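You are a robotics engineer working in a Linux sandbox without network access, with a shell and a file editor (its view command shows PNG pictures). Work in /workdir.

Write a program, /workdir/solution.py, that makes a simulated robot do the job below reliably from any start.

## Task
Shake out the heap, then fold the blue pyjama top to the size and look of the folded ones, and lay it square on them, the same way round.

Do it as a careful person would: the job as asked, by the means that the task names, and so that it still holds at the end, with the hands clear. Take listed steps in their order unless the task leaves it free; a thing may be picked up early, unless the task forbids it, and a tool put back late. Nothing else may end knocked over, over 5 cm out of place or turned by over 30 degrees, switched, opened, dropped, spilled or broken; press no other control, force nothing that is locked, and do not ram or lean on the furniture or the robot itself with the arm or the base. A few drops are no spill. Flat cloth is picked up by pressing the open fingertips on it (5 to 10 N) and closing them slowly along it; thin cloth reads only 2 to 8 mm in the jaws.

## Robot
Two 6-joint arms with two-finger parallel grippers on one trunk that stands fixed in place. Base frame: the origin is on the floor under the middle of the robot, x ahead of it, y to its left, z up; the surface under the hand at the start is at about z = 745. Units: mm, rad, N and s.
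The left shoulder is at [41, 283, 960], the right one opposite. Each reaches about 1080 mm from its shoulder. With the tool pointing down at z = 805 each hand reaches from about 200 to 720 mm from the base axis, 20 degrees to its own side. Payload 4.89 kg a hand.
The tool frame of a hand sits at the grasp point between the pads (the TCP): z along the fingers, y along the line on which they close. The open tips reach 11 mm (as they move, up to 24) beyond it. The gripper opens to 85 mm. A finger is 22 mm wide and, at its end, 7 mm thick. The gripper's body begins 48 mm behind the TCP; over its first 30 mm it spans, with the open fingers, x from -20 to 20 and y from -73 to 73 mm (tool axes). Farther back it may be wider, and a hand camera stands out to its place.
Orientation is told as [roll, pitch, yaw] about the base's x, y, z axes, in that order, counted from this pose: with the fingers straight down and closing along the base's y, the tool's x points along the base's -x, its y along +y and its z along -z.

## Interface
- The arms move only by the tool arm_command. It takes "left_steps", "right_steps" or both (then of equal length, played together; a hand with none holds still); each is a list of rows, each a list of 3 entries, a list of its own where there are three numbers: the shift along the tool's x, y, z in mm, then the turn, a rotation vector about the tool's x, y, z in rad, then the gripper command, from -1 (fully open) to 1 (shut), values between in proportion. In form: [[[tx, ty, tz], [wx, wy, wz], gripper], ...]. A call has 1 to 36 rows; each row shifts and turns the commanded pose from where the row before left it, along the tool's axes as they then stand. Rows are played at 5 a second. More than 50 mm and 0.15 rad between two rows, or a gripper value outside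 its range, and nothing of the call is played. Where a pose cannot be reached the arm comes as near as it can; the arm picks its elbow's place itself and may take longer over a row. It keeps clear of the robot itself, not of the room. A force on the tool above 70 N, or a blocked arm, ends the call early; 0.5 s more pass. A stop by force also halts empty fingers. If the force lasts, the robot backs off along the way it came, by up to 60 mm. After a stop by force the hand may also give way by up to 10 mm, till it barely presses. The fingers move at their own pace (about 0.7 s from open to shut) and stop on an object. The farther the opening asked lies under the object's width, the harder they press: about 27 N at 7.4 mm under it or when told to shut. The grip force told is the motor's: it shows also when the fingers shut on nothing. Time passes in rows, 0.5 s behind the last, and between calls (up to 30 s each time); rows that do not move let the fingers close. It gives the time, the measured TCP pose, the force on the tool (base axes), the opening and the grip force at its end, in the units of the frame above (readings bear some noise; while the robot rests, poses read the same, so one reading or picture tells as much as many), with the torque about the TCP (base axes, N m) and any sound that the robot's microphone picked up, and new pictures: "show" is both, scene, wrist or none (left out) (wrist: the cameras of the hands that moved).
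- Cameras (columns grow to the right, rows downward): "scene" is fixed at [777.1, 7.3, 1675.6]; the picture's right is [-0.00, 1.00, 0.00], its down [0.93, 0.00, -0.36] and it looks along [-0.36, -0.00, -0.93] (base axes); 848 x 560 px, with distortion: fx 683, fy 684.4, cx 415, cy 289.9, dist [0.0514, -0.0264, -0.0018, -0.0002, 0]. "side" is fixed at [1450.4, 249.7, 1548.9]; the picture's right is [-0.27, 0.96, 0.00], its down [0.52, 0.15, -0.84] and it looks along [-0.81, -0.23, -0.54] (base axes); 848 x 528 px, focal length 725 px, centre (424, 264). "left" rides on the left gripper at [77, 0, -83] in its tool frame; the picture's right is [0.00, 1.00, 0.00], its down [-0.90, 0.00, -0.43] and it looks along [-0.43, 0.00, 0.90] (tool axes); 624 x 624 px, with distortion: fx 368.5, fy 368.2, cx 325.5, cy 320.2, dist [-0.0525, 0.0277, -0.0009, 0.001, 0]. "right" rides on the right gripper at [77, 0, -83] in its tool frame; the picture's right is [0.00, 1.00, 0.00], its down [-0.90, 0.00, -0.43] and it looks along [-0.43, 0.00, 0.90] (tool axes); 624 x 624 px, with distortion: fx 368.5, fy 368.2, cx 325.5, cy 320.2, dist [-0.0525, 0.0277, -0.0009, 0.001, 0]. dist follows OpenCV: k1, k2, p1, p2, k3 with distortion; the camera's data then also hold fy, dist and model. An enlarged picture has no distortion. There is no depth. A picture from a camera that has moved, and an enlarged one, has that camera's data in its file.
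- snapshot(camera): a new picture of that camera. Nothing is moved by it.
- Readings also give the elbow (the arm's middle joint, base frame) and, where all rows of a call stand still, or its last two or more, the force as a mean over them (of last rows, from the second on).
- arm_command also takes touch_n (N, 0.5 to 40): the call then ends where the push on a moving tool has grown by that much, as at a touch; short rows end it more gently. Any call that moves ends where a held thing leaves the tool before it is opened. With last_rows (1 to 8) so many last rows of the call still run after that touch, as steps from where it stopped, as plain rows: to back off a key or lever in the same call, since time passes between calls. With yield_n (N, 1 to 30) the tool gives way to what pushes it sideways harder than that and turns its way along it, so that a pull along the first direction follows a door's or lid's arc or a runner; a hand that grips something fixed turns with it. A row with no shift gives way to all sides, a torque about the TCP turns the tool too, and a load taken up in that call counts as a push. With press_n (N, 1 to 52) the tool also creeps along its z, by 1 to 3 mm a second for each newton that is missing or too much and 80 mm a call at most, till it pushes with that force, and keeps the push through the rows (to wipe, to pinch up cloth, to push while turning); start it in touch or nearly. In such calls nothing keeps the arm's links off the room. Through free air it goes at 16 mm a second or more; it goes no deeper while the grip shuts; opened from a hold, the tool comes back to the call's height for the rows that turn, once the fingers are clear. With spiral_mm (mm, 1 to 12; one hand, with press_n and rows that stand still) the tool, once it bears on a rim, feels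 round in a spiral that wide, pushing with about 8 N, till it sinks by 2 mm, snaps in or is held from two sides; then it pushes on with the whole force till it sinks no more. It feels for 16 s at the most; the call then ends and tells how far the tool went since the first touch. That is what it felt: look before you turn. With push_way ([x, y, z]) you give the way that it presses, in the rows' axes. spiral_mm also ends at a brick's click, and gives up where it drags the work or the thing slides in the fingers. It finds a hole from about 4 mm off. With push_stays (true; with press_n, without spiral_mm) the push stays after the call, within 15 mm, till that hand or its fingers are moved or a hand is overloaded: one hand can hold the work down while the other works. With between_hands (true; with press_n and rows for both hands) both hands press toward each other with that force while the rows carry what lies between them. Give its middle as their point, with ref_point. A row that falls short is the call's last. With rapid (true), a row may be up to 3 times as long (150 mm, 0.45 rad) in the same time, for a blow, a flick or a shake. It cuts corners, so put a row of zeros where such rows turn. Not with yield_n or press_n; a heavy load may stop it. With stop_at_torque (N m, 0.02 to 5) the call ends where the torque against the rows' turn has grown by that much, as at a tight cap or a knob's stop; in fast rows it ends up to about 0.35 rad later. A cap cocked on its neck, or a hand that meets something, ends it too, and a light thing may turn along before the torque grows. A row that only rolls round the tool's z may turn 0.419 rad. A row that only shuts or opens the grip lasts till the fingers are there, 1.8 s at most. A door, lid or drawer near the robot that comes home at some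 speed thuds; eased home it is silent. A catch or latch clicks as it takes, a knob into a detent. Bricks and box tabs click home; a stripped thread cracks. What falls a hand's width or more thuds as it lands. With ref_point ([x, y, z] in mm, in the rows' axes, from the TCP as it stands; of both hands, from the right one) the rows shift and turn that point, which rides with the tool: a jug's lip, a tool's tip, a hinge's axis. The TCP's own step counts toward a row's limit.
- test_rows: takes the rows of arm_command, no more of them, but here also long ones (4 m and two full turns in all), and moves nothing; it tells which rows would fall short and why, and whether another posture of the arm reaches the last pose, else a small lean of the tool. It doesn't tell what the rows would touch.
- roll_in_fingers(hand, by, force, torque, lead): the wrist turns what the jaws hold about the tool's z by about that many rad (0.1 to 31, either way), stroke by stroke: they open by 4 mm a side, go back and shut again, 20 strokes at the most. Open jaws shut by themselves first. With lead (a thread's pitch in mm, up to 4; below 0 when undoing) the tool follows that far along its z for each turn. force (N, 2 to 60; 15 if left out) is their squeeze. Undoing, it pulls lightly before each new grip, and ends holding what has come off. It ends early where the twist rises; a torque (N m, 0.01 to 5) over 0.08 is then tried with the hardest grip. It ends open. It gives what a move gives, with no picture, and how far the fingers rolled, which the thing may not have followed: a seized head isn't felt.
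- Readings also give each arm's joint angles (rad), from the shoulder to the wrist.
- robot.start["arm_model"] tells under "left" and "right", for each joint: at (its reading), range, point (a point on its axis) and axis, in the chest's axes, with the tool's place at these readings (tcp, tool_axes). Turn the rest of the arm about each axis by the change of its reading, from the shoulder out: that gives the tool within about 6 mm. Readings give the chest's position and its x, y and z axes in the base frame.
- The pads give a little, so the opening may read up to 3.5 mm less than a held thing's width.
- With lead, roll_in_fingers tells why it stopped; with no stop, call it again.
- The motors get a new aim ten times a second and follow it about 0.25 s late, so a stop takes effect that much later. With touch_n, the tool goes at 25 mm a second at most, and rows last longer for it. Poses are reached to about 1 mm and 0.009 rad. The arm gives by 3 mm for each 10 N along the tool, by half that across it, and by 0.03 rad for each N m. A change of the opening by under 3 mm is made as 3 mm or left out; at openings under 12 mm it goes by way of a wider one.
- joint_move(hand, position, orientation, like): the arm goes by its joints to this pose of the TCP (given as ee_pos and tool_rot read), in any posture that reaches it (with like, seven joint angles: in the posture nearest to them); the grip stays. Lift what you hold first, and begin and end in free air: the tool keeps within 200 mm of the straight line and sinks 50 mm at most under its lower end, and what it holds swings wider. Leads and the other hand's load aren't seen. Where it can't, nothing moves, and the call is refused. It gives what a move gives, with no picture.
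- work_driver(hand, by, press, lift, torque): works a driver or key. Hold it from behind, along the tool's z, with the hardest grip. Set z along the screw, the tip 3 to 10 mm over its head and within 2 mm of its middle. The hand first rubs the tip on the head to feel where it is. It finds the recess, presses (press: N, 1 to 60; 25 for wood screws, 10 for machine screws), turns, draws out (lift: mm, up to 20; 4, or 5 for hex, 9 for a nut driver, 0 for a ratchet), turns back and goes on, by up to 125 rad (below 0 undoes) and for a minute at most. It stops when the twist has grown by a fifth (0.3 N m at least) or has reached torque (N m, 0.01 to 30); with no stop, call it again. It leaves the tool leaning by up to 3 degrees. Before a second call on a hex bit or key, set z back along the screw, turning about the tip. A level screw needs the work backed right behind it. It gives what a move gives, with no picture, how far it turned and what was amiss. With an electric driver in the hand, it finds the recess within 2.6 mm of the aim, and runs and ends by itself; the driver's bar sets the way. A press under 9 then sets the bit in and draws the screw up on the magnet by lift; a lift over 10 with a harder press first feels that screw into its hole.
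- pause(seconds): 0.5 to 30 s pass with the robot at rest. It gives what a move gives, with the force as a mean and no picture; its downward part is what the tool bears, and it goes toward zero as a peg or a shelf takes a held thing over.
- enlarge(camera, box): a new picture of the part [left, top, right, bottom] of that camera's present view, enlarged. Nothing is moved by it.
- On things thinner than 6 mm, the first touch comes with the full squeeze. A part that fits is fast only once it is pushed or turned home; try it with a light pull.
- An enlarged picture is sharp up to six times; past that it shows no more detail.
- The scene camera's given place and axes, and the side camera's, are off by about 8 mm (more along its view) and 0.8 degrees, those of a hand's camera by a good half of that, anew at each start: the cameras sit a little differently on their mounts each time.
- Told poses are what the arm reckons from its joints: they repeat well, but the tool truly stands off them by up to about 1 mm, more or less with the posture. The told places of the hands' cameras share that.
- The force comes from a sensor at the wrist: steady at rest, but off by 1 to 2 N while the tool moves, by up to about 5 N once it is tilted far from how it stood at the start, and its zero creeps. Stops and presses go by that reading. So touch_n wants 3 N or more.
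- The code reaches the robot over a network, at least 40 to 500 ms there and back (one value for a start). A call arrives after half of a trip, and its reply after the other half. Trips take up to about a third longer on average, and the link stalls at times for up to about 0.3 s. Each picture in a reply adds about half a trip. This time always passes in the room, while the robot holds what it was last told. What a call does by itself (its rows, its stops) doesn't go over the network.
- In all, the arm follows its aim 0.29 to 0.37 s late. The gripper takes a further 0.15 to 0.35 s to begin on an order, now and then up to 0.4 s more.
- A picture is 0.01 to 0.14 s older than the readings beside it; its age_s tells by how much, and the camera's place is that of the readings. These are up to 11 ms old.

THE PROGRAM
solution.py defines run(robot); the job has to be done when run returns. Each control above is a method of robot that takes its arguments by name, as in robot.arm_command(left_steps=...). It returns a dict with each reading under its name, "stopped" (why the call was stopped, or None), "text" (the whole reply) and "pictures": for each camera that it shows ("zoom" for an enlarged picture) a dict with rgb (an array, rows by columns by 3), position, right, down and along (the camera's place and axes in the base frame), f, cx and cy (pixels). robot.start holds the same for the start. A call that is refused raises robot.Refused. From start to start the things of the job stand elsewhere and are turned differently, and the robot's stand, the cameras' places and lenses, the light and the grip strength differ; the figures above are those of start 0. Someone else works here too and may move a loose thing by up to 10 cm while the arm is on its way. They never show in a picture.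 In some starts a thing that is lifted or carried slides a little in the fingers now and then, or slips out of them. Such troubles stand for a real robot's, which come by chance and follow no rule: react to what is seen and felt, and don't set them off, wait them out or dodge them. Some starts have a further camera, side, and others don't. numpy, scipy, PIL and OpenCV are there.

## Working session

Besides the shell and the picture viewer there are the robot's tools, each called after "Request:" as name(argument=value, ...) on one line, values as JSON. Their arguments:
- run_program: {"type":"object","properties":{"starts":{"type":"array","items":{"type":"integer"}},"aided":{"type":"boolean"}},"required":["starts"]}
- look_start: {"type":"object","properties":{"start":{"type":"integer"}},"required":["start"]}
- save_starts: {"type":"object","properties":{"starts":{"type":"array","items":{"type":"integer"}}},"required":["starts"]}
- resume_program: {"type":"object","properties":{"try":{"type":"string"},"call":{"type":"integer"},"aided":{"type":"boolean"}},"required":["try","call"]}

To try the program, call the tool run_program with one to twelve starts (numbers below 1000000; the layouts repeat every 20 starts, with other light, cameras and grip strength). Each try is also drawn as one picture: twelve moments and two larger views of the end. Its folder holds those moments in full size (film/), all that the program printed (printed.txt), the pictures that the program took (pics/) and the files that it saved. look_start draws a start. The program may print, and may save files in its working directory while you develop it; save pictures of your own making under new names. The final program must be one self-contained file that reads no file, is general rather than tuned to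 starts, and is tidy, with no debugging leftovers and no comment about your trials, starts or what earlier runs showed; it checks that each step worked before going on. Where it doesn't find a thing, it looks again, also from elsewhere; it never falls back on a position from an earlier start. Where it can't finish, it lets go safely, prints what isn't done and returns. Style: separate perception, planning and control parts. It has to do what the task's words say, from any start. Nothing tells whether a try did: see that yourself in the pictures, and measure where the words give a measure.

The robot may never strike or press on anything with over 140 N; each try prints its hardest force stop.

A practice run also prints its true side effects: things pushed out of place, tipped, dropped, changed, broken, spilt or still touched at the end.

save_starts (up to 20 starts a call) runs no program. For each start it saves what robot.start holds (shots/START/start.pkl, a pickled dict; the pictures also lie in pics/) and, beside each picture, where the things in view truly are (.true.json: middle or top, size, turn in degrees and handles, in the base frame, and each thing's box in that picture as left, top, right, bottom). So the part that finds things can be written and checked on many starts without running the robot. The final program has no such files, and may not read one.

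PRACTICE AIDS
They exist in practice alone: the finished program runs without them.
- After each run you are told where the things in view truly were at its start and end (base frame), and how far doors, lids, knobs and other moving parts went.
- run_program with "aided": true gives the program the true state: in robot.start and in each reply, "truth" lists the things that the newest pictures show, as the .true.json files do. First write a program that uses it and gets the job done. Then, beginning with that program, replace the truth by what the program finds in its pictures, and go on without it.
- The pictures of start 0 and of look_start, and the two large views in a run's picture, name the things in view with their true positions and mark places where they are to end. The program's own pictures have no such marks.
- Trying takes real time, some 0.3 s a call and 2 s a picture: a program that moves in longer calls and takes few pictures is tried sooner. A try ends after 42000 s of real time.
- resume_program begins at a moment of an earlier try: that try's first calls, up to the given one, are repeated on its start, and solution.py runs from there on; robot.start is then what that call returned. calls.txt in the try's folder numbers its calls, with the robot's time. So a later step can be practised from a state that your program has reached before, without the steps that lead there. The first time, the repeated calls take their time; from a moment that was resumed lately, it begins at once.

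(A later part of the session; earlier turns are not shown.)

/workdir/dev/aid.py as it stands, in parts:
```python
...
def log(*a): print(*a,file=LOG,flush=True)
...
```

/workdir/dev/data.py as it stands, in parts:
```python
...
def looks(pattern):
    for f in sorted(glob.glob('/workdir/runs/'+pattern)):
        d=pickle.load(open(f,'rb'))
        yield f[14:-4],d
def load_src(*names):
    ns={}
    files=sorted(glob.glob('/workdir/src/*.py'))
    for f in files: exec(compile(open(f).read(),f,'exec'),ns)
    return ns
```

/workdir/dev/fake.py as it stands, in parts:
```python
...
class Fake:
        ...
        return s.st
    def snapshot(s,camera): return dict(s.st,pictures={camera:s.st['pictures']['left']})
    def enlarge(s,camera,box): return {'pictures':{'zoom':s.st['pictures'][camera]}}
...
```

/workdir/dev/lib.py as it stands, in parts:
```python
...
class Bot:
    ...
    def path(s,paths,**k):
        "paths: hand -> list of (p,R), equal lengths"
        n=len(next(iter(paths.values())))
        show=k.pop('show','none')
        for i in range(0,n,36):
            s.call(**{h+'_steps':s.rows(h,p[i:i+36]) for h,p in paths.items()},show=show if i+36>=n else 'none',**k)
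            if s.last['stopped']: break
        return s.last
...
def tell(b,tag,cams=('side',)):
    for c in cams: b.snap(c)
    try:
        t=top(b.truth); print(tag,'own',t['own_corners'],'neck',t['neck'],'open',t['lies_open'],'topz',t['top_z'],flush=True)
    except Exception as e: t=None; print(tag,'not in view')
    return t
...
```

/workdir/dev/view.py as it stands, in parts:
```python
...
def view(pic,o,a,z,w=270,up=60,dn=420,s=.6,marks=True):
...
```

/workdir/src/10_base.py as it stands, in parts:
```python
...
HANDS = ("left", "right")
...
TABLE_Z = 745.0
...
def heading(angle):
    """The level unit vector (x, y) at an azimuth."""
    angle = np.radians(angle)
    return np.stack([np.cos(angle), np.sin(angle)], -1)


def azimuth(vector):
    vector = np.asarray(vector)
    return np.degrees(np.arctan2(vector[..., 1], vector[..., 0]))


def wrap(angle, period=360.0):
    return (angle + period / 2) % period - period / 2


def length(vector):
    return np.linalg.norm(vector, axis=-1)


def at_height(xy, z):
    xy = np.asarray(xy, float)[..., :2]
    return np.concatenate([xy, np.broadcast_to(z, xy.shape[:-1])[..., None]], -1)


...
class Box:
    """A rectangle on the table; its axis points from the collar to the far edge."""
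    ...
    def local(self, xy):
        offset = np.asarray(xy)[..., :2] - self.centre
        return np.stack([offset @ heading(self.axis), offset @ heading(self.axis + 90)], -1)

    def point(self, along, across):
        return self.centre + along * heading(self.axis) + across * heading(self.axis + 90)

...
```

View /tmp/m.png

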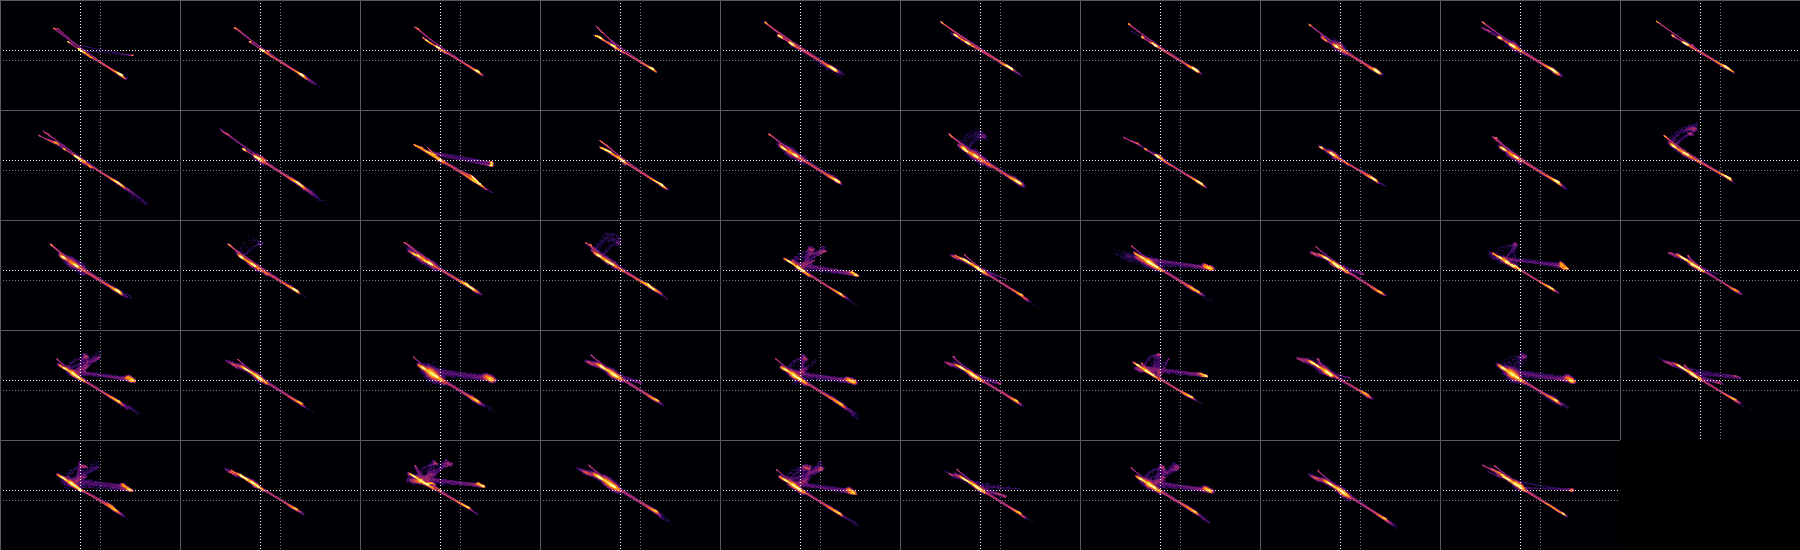

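```bash
cd /workdir; cat > src/20_see.py <<'E'


# ---------------------------------------------------------------------------
# Perception: pictures redrawn as seen from above
# ---------------------------------------------------------------------------

CLOTH_Z = TABLE_Z + 6
FINGER_SLOPE = 0.08         # below this line of sight a hand camera may see its own fingers


def project(picture, points):
    """Columns and rows of points in a picture, and their slope below its axis."""
    offset = np.asarray(points, float) - picture["position"]
    depth = np.maximum(offset @ picture["along"], 1e-3)
    x, y = (np.clip(offset @ picture[axis] / depth, -1.5, 1.5) for axis in ("right", "down"))
    k1, k2, p1, p2, k3 = np.zeros(5) if picture.get("dist") is None else picture["dist"]
    r2 = x * x + y * y
    gain = 1 + r2 * (k1 + r2 * (k2 + r2 * k3))
    return (picture["cx"] + picture["f"] * (x * gain + 2 * p1 * x * y + p2 * (r2 + 2 * x * x)),
            picture["cy"] + picture.get("fy", picture["f"]) * (y * gain + p1 * (r2 + 2 * y * y) + 2 * p2 * x * y), y)


def blur(layer, sigma):
    return cv2.GaussianBlur(layer.astype(np.float32), (0, 0), sigma)


def disc(radius):
    return cv2.getStructuringElement(cv2.MORPH_ELLIPSE, (2 * int(radius) + 1,) * 2)


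def grown(mask, radius):
    return cv2.dilate(mask.astype(np.uint8), disc(radius)) > 0


def opened(mask, radius):
    return cv2.morphologyEx(mask.astype(np.uint8), cv2.MORPH_OPEN, disc(radius)) > 0


def pieces(mask, least):
    """The connected parts of a mask with at least so many cells, the largest first."""
    count, labels, stats, _ = cv2.connectedComponentsWithStats(mask.astype(np.uint8))
    areas = stats[:, cv2.CC_STAT_AREA]
    return [labels == i for i in sorted(range(1, count), key=lambda i: -areas[i]) if areas[i] >= least]


class TopView:
    """A hand camera's picture on a level square grid; rows run along x and columns along y."""

    def __init__(self, picture, centre, radius, z, step=1.0):
        self.picture, self.z, self.step = picture, z, step
        self.corner = np.asarray(centre[:2], float) - radius
        self.grid = self.corner + step * np.indices((int(2 * radius / step),) * 2).transpose(1, 2, 0)
        rgb = np.asarray(picture["rgb"])
        columns, rows, slope = project(picture, at_height(self.grid, z))
        self.rgb = cv2.remap(rgb.astype(np.float32), columns.astype(np.float32), rows.astype(np.float32),
                             cv2.INTER_LINEAR, borderMode=cv2.BORDER_REPLICATE)
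        red, green, blue = blur(self.rgb, 0.8).transpose(2, 0, 1)
        total = red + green + blue + 20
        self.seen = (columns > 1) & (rows > 1) & (columns < rgb.shape[1] - 2) & (rows < rgb.shape[0] - 2)
        tint = (blue - (red + green) / 2) / total
        pale = self.seen & (np.abs(tint) < 0.08) & (total > 250)
        if pale.any():
            tint -= np.median(tint[pale & (total >= np.median(total[pale]))])
        self.blue = self.seen & (tint > 0.075) & (blue - green > 0.3 * (blue - red)) & (total > 90)
        self.yellow = self.seen & (tint < -0.075)
        dark = total < 0.4 * np.median(total[self.seen]) if self.seen.any() else self.seen
        self.seen &= ~((slope > FINGER_SLOPE) & grown(opened(dark & ~self.blue, 3 / step), 6 / step))
        self.blue &= self.seen
        self.shade = np.log(self.rgb.sum(-1) + 20)

    def sample(self, layer, points):
        cells = (np.asarray(points)[..., :2] - self.corner) / self.step
        return ndimage.map_coordinates(layer.astype(np.float32), np.moveaxis(cells, -1, 0), order=1)

    def middle(self, mask):
        return self.grid[mask].mean(0)

    def area(self, mask):
        return float(mask.sum()) * self.step ** 2

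    def cloth(self):
        """Blue cloth together with the print on it."""
        blue = opened(self.blue, 2 / self.step)
        bays = cv2.morphologyEx(blue.astype(np.uint8), cv2.MORPH_CLOSE, disc(24 / self.step)) > 0
        joined = cv2.morphologyEx((blue | (bays & self.yellow)).astype(np.uint8), cv2.MORPH_CLOSE, disc(2 / self.step))
        return ndimage.binary_fill_holes(joined)

    def hidden_by(self, box, margin):
        """The cells that a block standing on the table covers in this picture."""
        camera = self.picture["position"]
        corners = np.array([at_height(box.point(a * (box.length / 2 + margin), b * (box.width / 2 + margin)), z)
                            for a in (-1, 1) for b in (-1, 1) for z in (TABLE_Z, box.top)])
        shadow = camera + (corners - camera) * ((camera[2] - self.z) / (camera[2] - corners[:, 2:]))
        cells = np.round((shadow[:, :2] - self.corner) / self.step).astype(np.int32)[:, ::-1]
        return cv2.fillConvexPoly(np.zeros(self.seen.shape, np.uint8), cv2.convexHull(cells.copy()), 1) > 0
E
cat > dev/t1.py <<'E'
import sys,cv2,numpy as np,json
sys.path.insert(0,'dev'); from data import *
globals().update(load_src())
ims=[]
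for n,d in list(looks('009_start[0278]/b_hem.pkl'))+list(looks('009_start1*/[ab]_*.pkl'))+list(looks('009_start[08]/a_*.pkl'))+list(looks('007_start[26]2/flat.pkl')):
    t=blue(d['truth']); v=TopView(d['zoom']['right'],np.array(t['centre']),300,CLOTH_Z)
    m=pieces(v.cloth(),100)[0]
    g=blur(v.shade,1.2); xx=cv2.Sobel(g,-1,2,0)/4; yy=cv2.Sobel(g,-1,0,2)/4; xy=cv2.Sobel(g,-1,1,1)/4
    xx,yy,xy=[blur(a,1.0) for a in (xx,yy,xy)]
    r=(xx+yy)/2+np.sqrt(((xx-yy)/2)**2+xy**2)
    im=np.clip(r*9000,0,255).astype('u1'); im=np.dstack([im]*3); im[~m]=(60,30,0); im[~v.seen]=(0,0,60)
    cv2.putText(im,'%s %.2f %.0f'%(n,t['lies_open'],v.area(m)/t['lies_open']),(3,15),0,.6,(0,255,255),1); ims.append(cv2.resize(im,(470,470),interpolation=cv2.INTER_AREA))
cv2.imwrite('/tmp/m.png',np.vstack([np.hstack(ims[i:i+4]) for i in range(0,12,4)]))
print({k:v for k,v in d['zoom']['right'].items() if k!='rgb'},{k:v for k,v in d['pictures']['right'].items() if k!='rgb'})
E
python3 dev/t1.py
```

```text
{'position': array([ 547.1,  -75.2, 1285.7]), 'right': array([-0.0848,  0.9234,  0.3743]), 'down': array([ 0.783 , -0.1706,  0.5982]), 'along': array([ 0.6162,  0.3438, -0.7086]), 'f': 662.1, 'cx': 269.2, 'cy': 443.0, 'age_s': 0.031} {'position': array([ 547.2,  -75.5, 1285.7]), 'right': array([-0.085 ,  0.9232,  0.3747]), 'down': array([ 0.783 , -0.1707,  0.5982]), 'along': array([ 0.6161,  0.3443, -0.7084]), 'f': 368.5, 'cx': 325.5, 'cy': 320.2, 'fy': 368.2, 'dist': array([-0.0525,  0.0277, -0.0009,  0.001 ,  0.    ]), 'model': 'radial', 'age_s': 0.035}
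```

View /tmp/m.png

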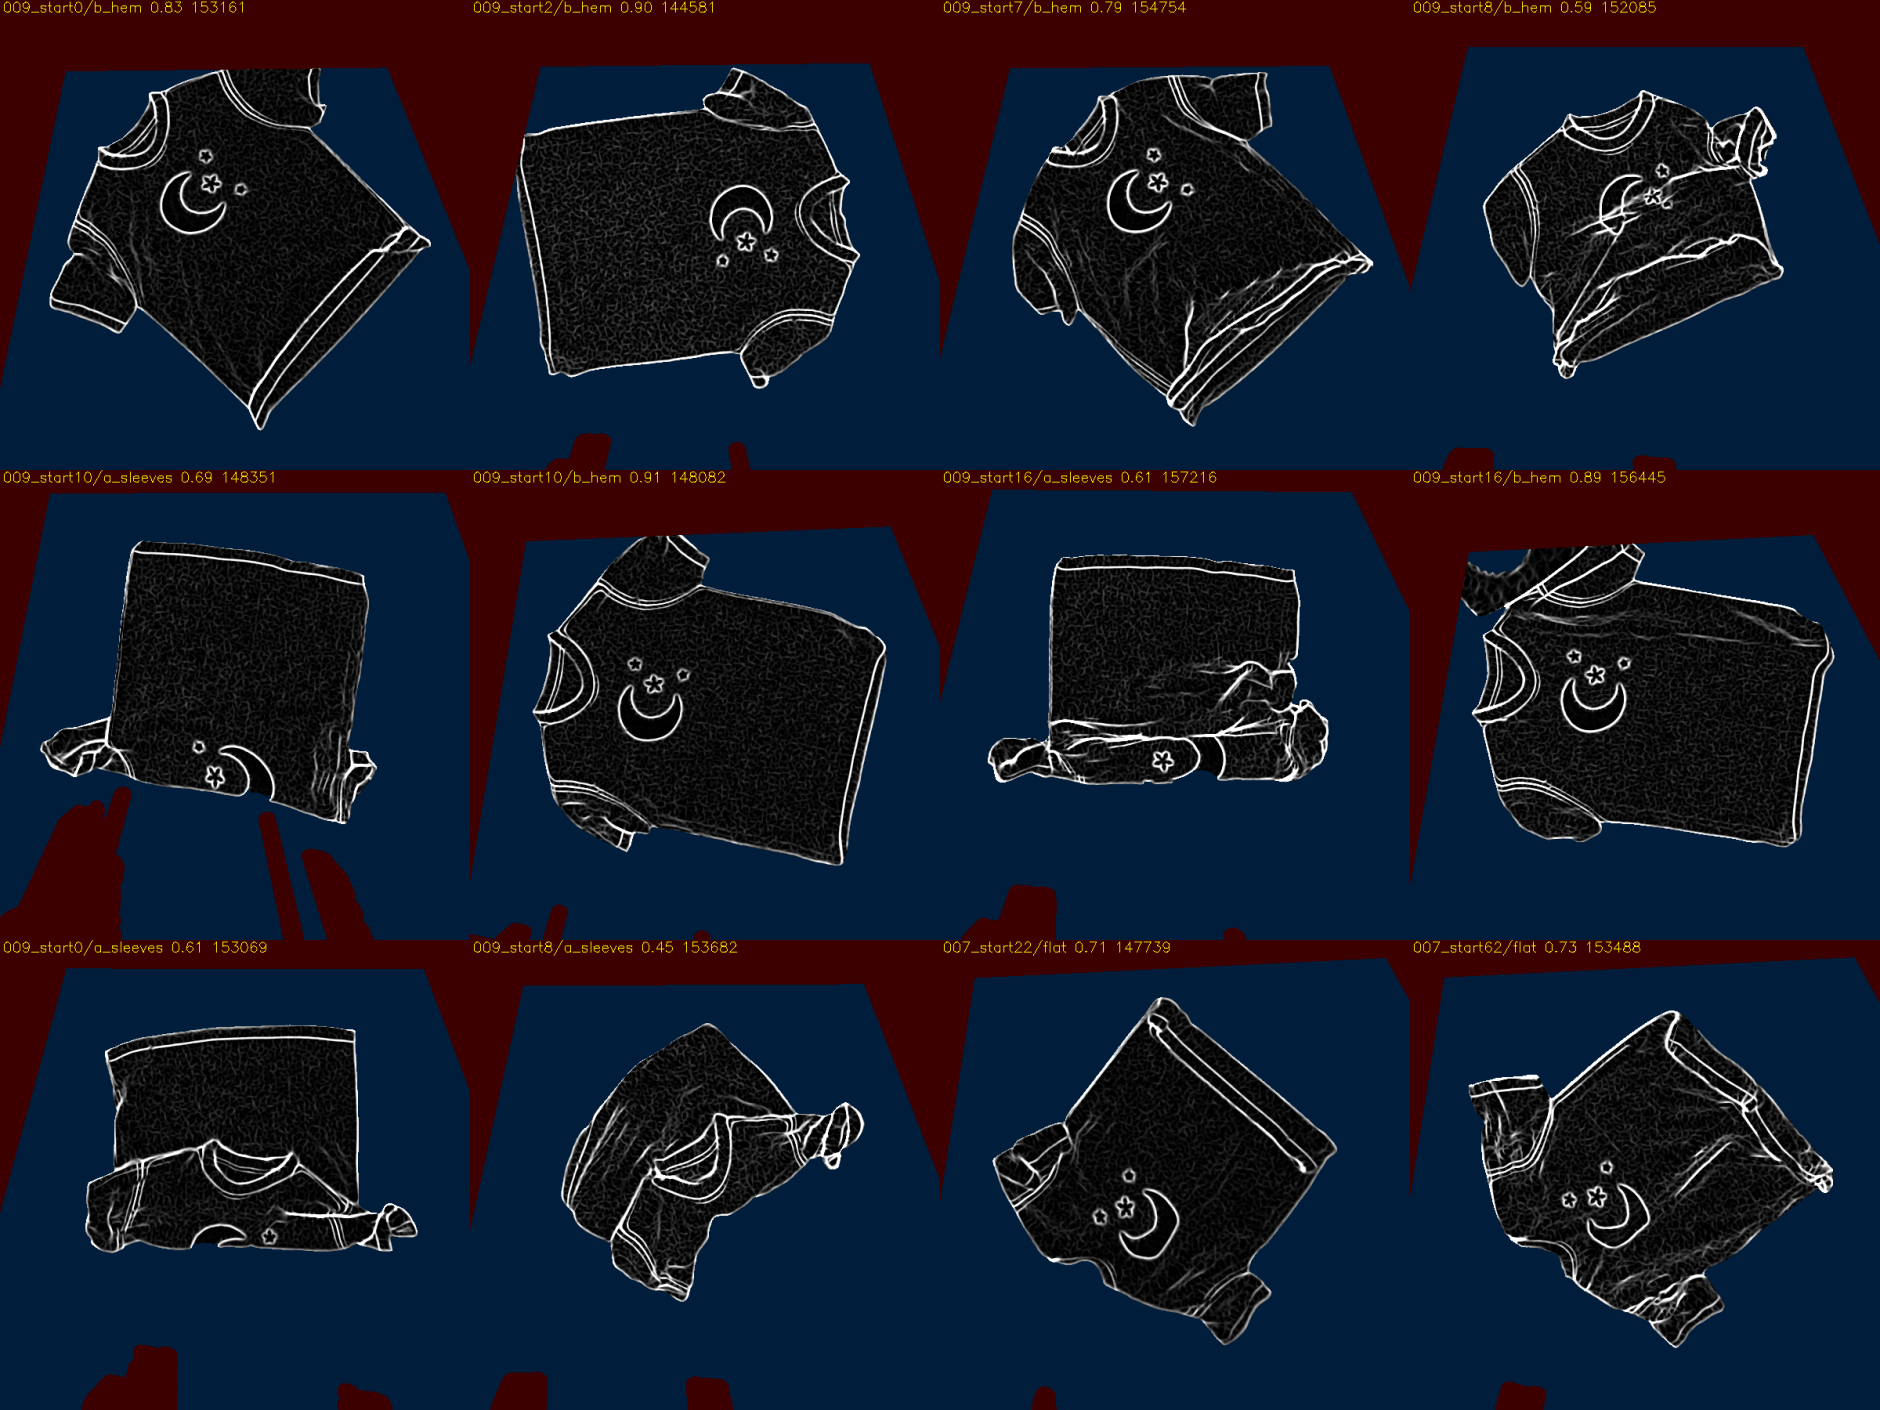

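```bash
cd /workdir; cat > dev/t2.py <<'E'
import sys,cv2,numpy as np,json
sys.path.insert(0,'dev'); from data import *; import view as V
globals().update(load_src())
ims=[]
for n,d in list(looks('009_start[207]/b_hem.pkl'))+list(looks('009_start10/b_*.pkl')):
  for h in HANDS:
    t=blue(d['truth']); v=TopView(d['zoom'][h],np.array(t['centre']),300,CLOTH_Z)
    m=pieces(v.cloth(),100)[0]; holes=pieces(opened(m&~v.blue,1),30); P=np.array([v.middle(x) for x in holes[:4]])
    st=P[2:][np.argsort(length(P[2:]-np.array(t['neck'][:2])))]; a=st[1]-st[0]; a/=length(a); r=np.array([-a[1],a[0]])
    print(n,h,[v.area(x) for x in holes],((np.r_[P[:2],st]-P[0])@np.array([a,r]).T).round(1).tolist(), ((np.array(t['neck'][:2])-P[0])@np.array([a,r]).T).round())
    if h=='left': ims.append(V.view(d['zoom'][h],P[0],-a,CLOTH_Z,260,150,150,.55))
cv2.imwrite('/tmp/m.png',np.vstack([np.hstack(ims[i:i+2]) for i in range(0,4,2)]))
E
python3 dev/t2.py
```

```text
009_start0/b_hem left [2453.0, 234.0, 119.0, 84.0] [[0.0, 0.0], [0.3, 46.3], [-28.0, 66.5], [33.0, 66.5]] [-125.   25.]
009_start0/b_hem right [2490.0, 240.0, 118.0, 82.0] [[0.0, 0.0], [0.2, 47.1], [-28.5, 67.6], [33.5, 67.6]] [-118.   26.]
009_start2/b_hem left [2497.0, 258.0, 139.0, 95.0] [[0.0, 0.0], [-2.8, 46.4], [-32.9, 67.3], [30.1, 67.3]] [-134.   34.]
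009_start2/b_hem right [2359.0, 240.0, 124.0, 87.0] [[0.0, 0.0], [-2.4, 45.5], [-32.3, 65.9], [29.9, 65.9]] [-147.   36.]
009_start7/b_hem left [2494.0, 249.0, 122.0, 84.0] [[0.0, 0.0], [-0.3, 47.8], [-28.9, 68.1], [32.9, 68.1]] [-122.    9.]
009_start7/b_hem right [2487.0, 245.0, 118.0, 84.0] [[0.0, 0.0], [-0.7, 47.9], [-29.2, 68.4], [32.3, 68.4]] [-120.   17.]
009_start10/b_hem left [2396.0, 227.0, 112.0, 85.0] [[0.0, 0.0], [-1.8, 45.4], [-30.6, 64.8], [31.4, 64.8]] [-141.   34.]
009_start10/b_hem right [2475.0, 237.0, 114.0, 84.0] [[0.0, 0.0], [-1.8, 46.2], [-31.0, 65.7], [31.8, 65.7]] [-134.   36.]
```

View /tmp/m.png

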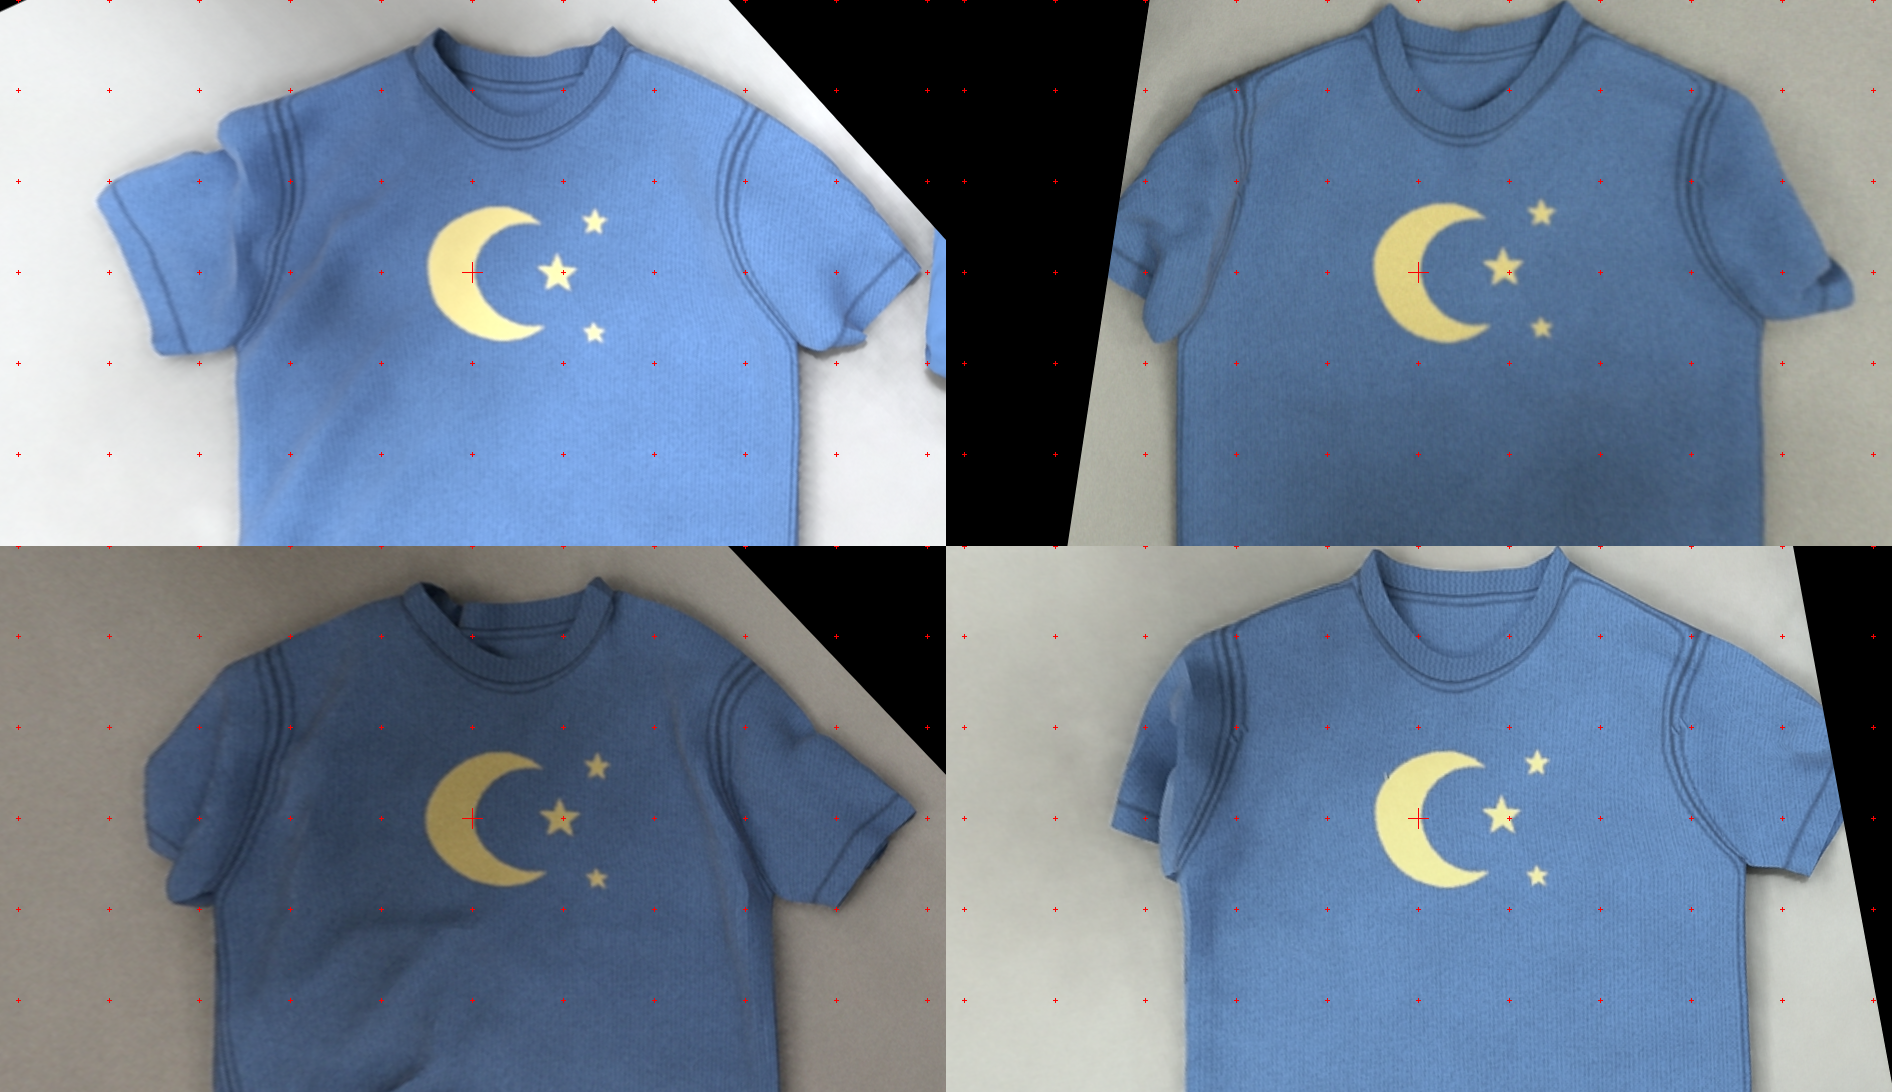

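```bash
cd /workdir; cat > src/22_find.py <<'E'


# ---------------------------------------------------------------------------
# Perception: the table and the pile
# ---------------------------------------------------------------------------

ROOM_CENTRE, ROOM_RADIUS = np.array([720.0, 0.0]), 700.0
STACK_HEIGHTS = (12.0, 130.0)


def table_top(view):
    """The smooth, pale surface that the cloth lies on."""
    slope = np.hypot(*np.gradient(blur(view.shade, 1.0)))
    cloth = view.cloth()
    around = grown(cloth, 60 / view.step) & ~grown(cloth, 25 / view.step) & view.seen
    reference = around if around.any() else view.seen
    brightness = view.shade - np.median(view.shade[reference])
    plain = (slope < 0.045) & view.seen & ((np.abs(view.tint) < 0.035) & (brightness > -0.7) | (brightness > -0.1))
    parts = pieces(opened(plain, 8 / view.step), 4000 / view.step ** 2)
    top = grown(cloth, 15 / view.step)
    for part in [part for part in parts if (part & around).sum() > 0.12 * around.sum()] or parts[:1]:
        top |= grown(part, 5 / view.step)
    return top


def best_run(values):
    """The slice with the greatest sum."""
    sums = np.r_[0, np.cumsum(values)]
    stop = int(np.argmax(sums - np.minimum.accumulate(sums)))
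    return slice(int(np.argmin(sums[:stop + 1])), stop)


def find_table(pictures):
    """The rectangle that takes in the most table top and the least of anything else."""
    views = [TopView(picture, ROOM_CENTRE, ROOM_RADIUS, TABLE_Z, 2.5) for picture in pictures]
    votes = sum(np.where(table_top(view), 1.0, -1.0) * view.seen for view in views)
    votes = np.clip(votes, -1, 1) - 0.02
    step, best = 6.0, None
    offsets = np.arange(-800, 801, step)
    for axis in np.arange(0, 90, 1.5):
        grid = ROOM_CENTRE + offsets[:, None, None] * heading(axis) + offsets[:, None] * heading(axis + 90)
        turned = views[0].sample(votes, grid)
        rows = columns = slice(len(offsets) // 2 - 30, len(offsets) // 2 + 30)
        for _ in range(3):
            rows = best_run(turned[:, columns].sum(1))
            columns = best_run(turned[rows].sum(0))
        total = turned[rows, columns].sum()
        if total > 0 and (best is None or total > best[0]):
            best = total, Box(grid[rows, columns].mean((0, 1)), axis, step * len(offsets[rows]), step * len(offsets[columns]))
    return best and best[1]


def print_marks(view, mask):
    """The middles and areas of the marks printed on a piece of cloth, the largest first."""
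    marks = pieces(opened(mask & ~view.blue, 1 / view.step), 35 / view.step ** 2)
    return [(view.middle(mark), view.area(mark)) for mark in marks]


def print_axis(marks):
    """From the collar downward, as the moon and its stars tell; None if they don't show."""
    if not marks or marks[0][1] < 1200:
        return None
    stars = [(point, area) for point, area in marks[1:] if length(point - marks[0][0]) < 110]
    if len(stars) < 2:
        return None
    points, areas = map(np.array, zip(*stars))
    return float(azimuth(np.average(points, 0, areas) - marks[0][0])) - 90


def bounding_box(points, axis):
    """The smallest rectangle round the points, turned as near as can be to the axis."""
    angle = cv2.minAreaRect(points.astype(np.float32))[2]
    box = Box(np.zeros(2), axis + wrap(angle - axis, 90), 0, 0)
    low, high = box.local(points).min(0), box.local(points).max(0)
    return Box(box.point(*(low + high) / 2), box.axis, *(high - low))


def sight_blue_things(picture):
    """Blue things in a picture: (middle, area, the moon's place or None)."""
    view = TopView(picture, ROOM_CENTRE, ROOM_RADIUS, TABLE_Z + 30, 2.0)
    things = []
    for part in pieces(opened(view.cloth(), 4), 1500):
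        marks = print_marks(view, part)
        points = view.grid[part]
        box = bounding_box(points, 0.0)
        square = view.area(part) > 0.8 * box.length * box.width and 150 < min(box.length, box.width) < 290
        moon = at_height(marks[0][0], view.z) if square and marks and marks[0][1] > 1200 else None
        things.append((points.mean(0), view.area(part), moon))
    return things


def meeting_point(cameras, points):
    """The place nearest to all lines of sight from the cameras through the points."""
    rays = (points - cameras) / length(points - cameras)[:, None]
    across = np.eye(3) - rays[:, :, None] * rays[:, None]
    return np.linalg.lstsq(across.sum(0), np.einsum("nij,nj->i", across, cameras), rcond=None)[0]


def stack_outline(pictures, centre, z):
    """Views of a stack's top, and the cells that both of them show as its cloth; None if it is cut off."""
    views = [TopView(picture, centre, 280, z) for picture in pictures]
    parts = pieces(opened(views[0].cloth() & views[1].cloth(), 5), 15000)
    if not parts:
        return None
    part = min(parts, key=lambda part: length(views[0].middle(part) - centre))
    if any((grown(part, 3) & ~view.seen).any() for view in views):
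        return None
    return views, part


def measure_pile(pictures, centre, top):
    """The pile as a box, or None if it doesn't lie free and whole in the pictures."""
    found = stack_outline(pictures, centre, top)
    if found is None:
        return None
    views, part = found
    axes = [axis for axis in (print_axis(print_marks(view, part)) for view in views) if axis is not None]
    if not axes:
        return None
    box = bounding_box(views[0].grid[opened(part, 18)], axes[0])
    if abs(wrap(box.axis - axes[0])) > 20 or views[0].area(part) < 0.88 * box.length * box.width:
        return None
    low, high = (limit(box.local(views[0].grid[part]), axis=0) for limit in (np.min, np.max))
    return Box(box.point((low[0] + box.length / 2) / 2, 0), wrap(box.axis), box.length / 2 - low[0], box.width, top)
E
python3 - <<'E'
s=open('/workdir/src/20_see.py').read()
s=s.replace("""        self.blue = self.seen & (tint""","""        self.tint = tint
        self.blue = self.seen & (tint""")
open('/workdir/src/20_see.py','w').write(s)
E
cat > dev/t3.py <<'E'
import sys,cv2,numpy as np,json,time
sys.path.insert(0,'dev'); from data import *
globals().update(load_src())
ims=[]
for k in range(12):
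    ds=[pickle.load(open(f'runs/003_start{k}/s{i}.pkl','rb')) for i in (1,2)]
    pics=[d['pictures'][h] for d in ds for h in HANDS]
    t0=time.time(); box=find_table(pics); dt=time.time()-t0
    views=[TopView(p,ROOM_CENTRE,ROOM_RADIUS,TABLE_Z,2.5) for p in pics]
    votes=sum(np.where(table_top(v),1.,-1.)*v.seen for v in views)
    im=np.dstack([np.clip(128+40*votes,0,255).astype('u1')]*3).copy()
    c=np.array([box.point(a*box.length/2,b*box.width/2) for a,b in((1,1),(1,-1),(-1,-1),(-1,1))])
    cv2.polylines(im,[((c-views[0].corner)/2.5)[:,::-1].astype('i4')],True,(0,0,255),2); ims.append(cv2.resize(im,(420,420)))
    u=(c[:,0]-c[:,1])/2**.5; v=c.sum(1)/2**.5
    t0=time.time(); th=[(p['position'],t[2]) for p in pics for t in sight_blue_things(p) if t[2] is not None]
    print(k,round(dt,2),box.axis,u.min().round(),u.max().round(),v.min().round(),v.max().round(),len(th),meeting_point(*map(np.array,zip(*th))).round() if th else None,round(time.time()-t0,2))
cv2.imwrite('/tmp/m.png',np.vstack([np.hstack(ims[i:i+4]) for i in range(0,12,4)]))
E
python3 dev/t3.py
```

```text
0 0.73 45.0 208.0 1312.0 216.0 1026.0 3 [561.  45. 777.] 0.51
1 0.71 45.0 214.0 1312.0 222.0 1308.0 3 [628. -45. 776.] 0.44
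2 0.68 45.0 208.0 1312.0 222.0 1308.0 3 [583.  32. 763.] 0.42
3 0.69 46.5 193.0 1320.0 208.0 1329.0 3 [630.   0. 777.] 0.46
4 0.7 46.5 187.0 1321.0 160.0 1329.0 4 [587. -68. 776.] 0.46
5 0.53 45.0 268.0 1312.0 222.0 1014.0 4 [640. -31. 782.] 0.42
6 0.64 45.0 208.0 1312.0 222.0 1014.0 4 [603.  12. 768.] 0.45
7 0.79 46.5 181.0 1320.0 208.0 1329.0 4 [604.  62. 783.] 0.36
8 0.44 45.0 256.0 1312.0 174.0 960.0 4 [604.   2. 772.] 0.35
9 0.44 45.0 208.0 1312.0 216.0 1020.0 2 [544.  32. 774.] 0.43
10 0.45 45.0 214.0 1312.0 126.0 936.0 1 [ 504. -300.  130.] 0.34
11 0.45 45.0 214.0 1312.0 168.0 972.0 4 [597.  12. 787.] 0.35
```

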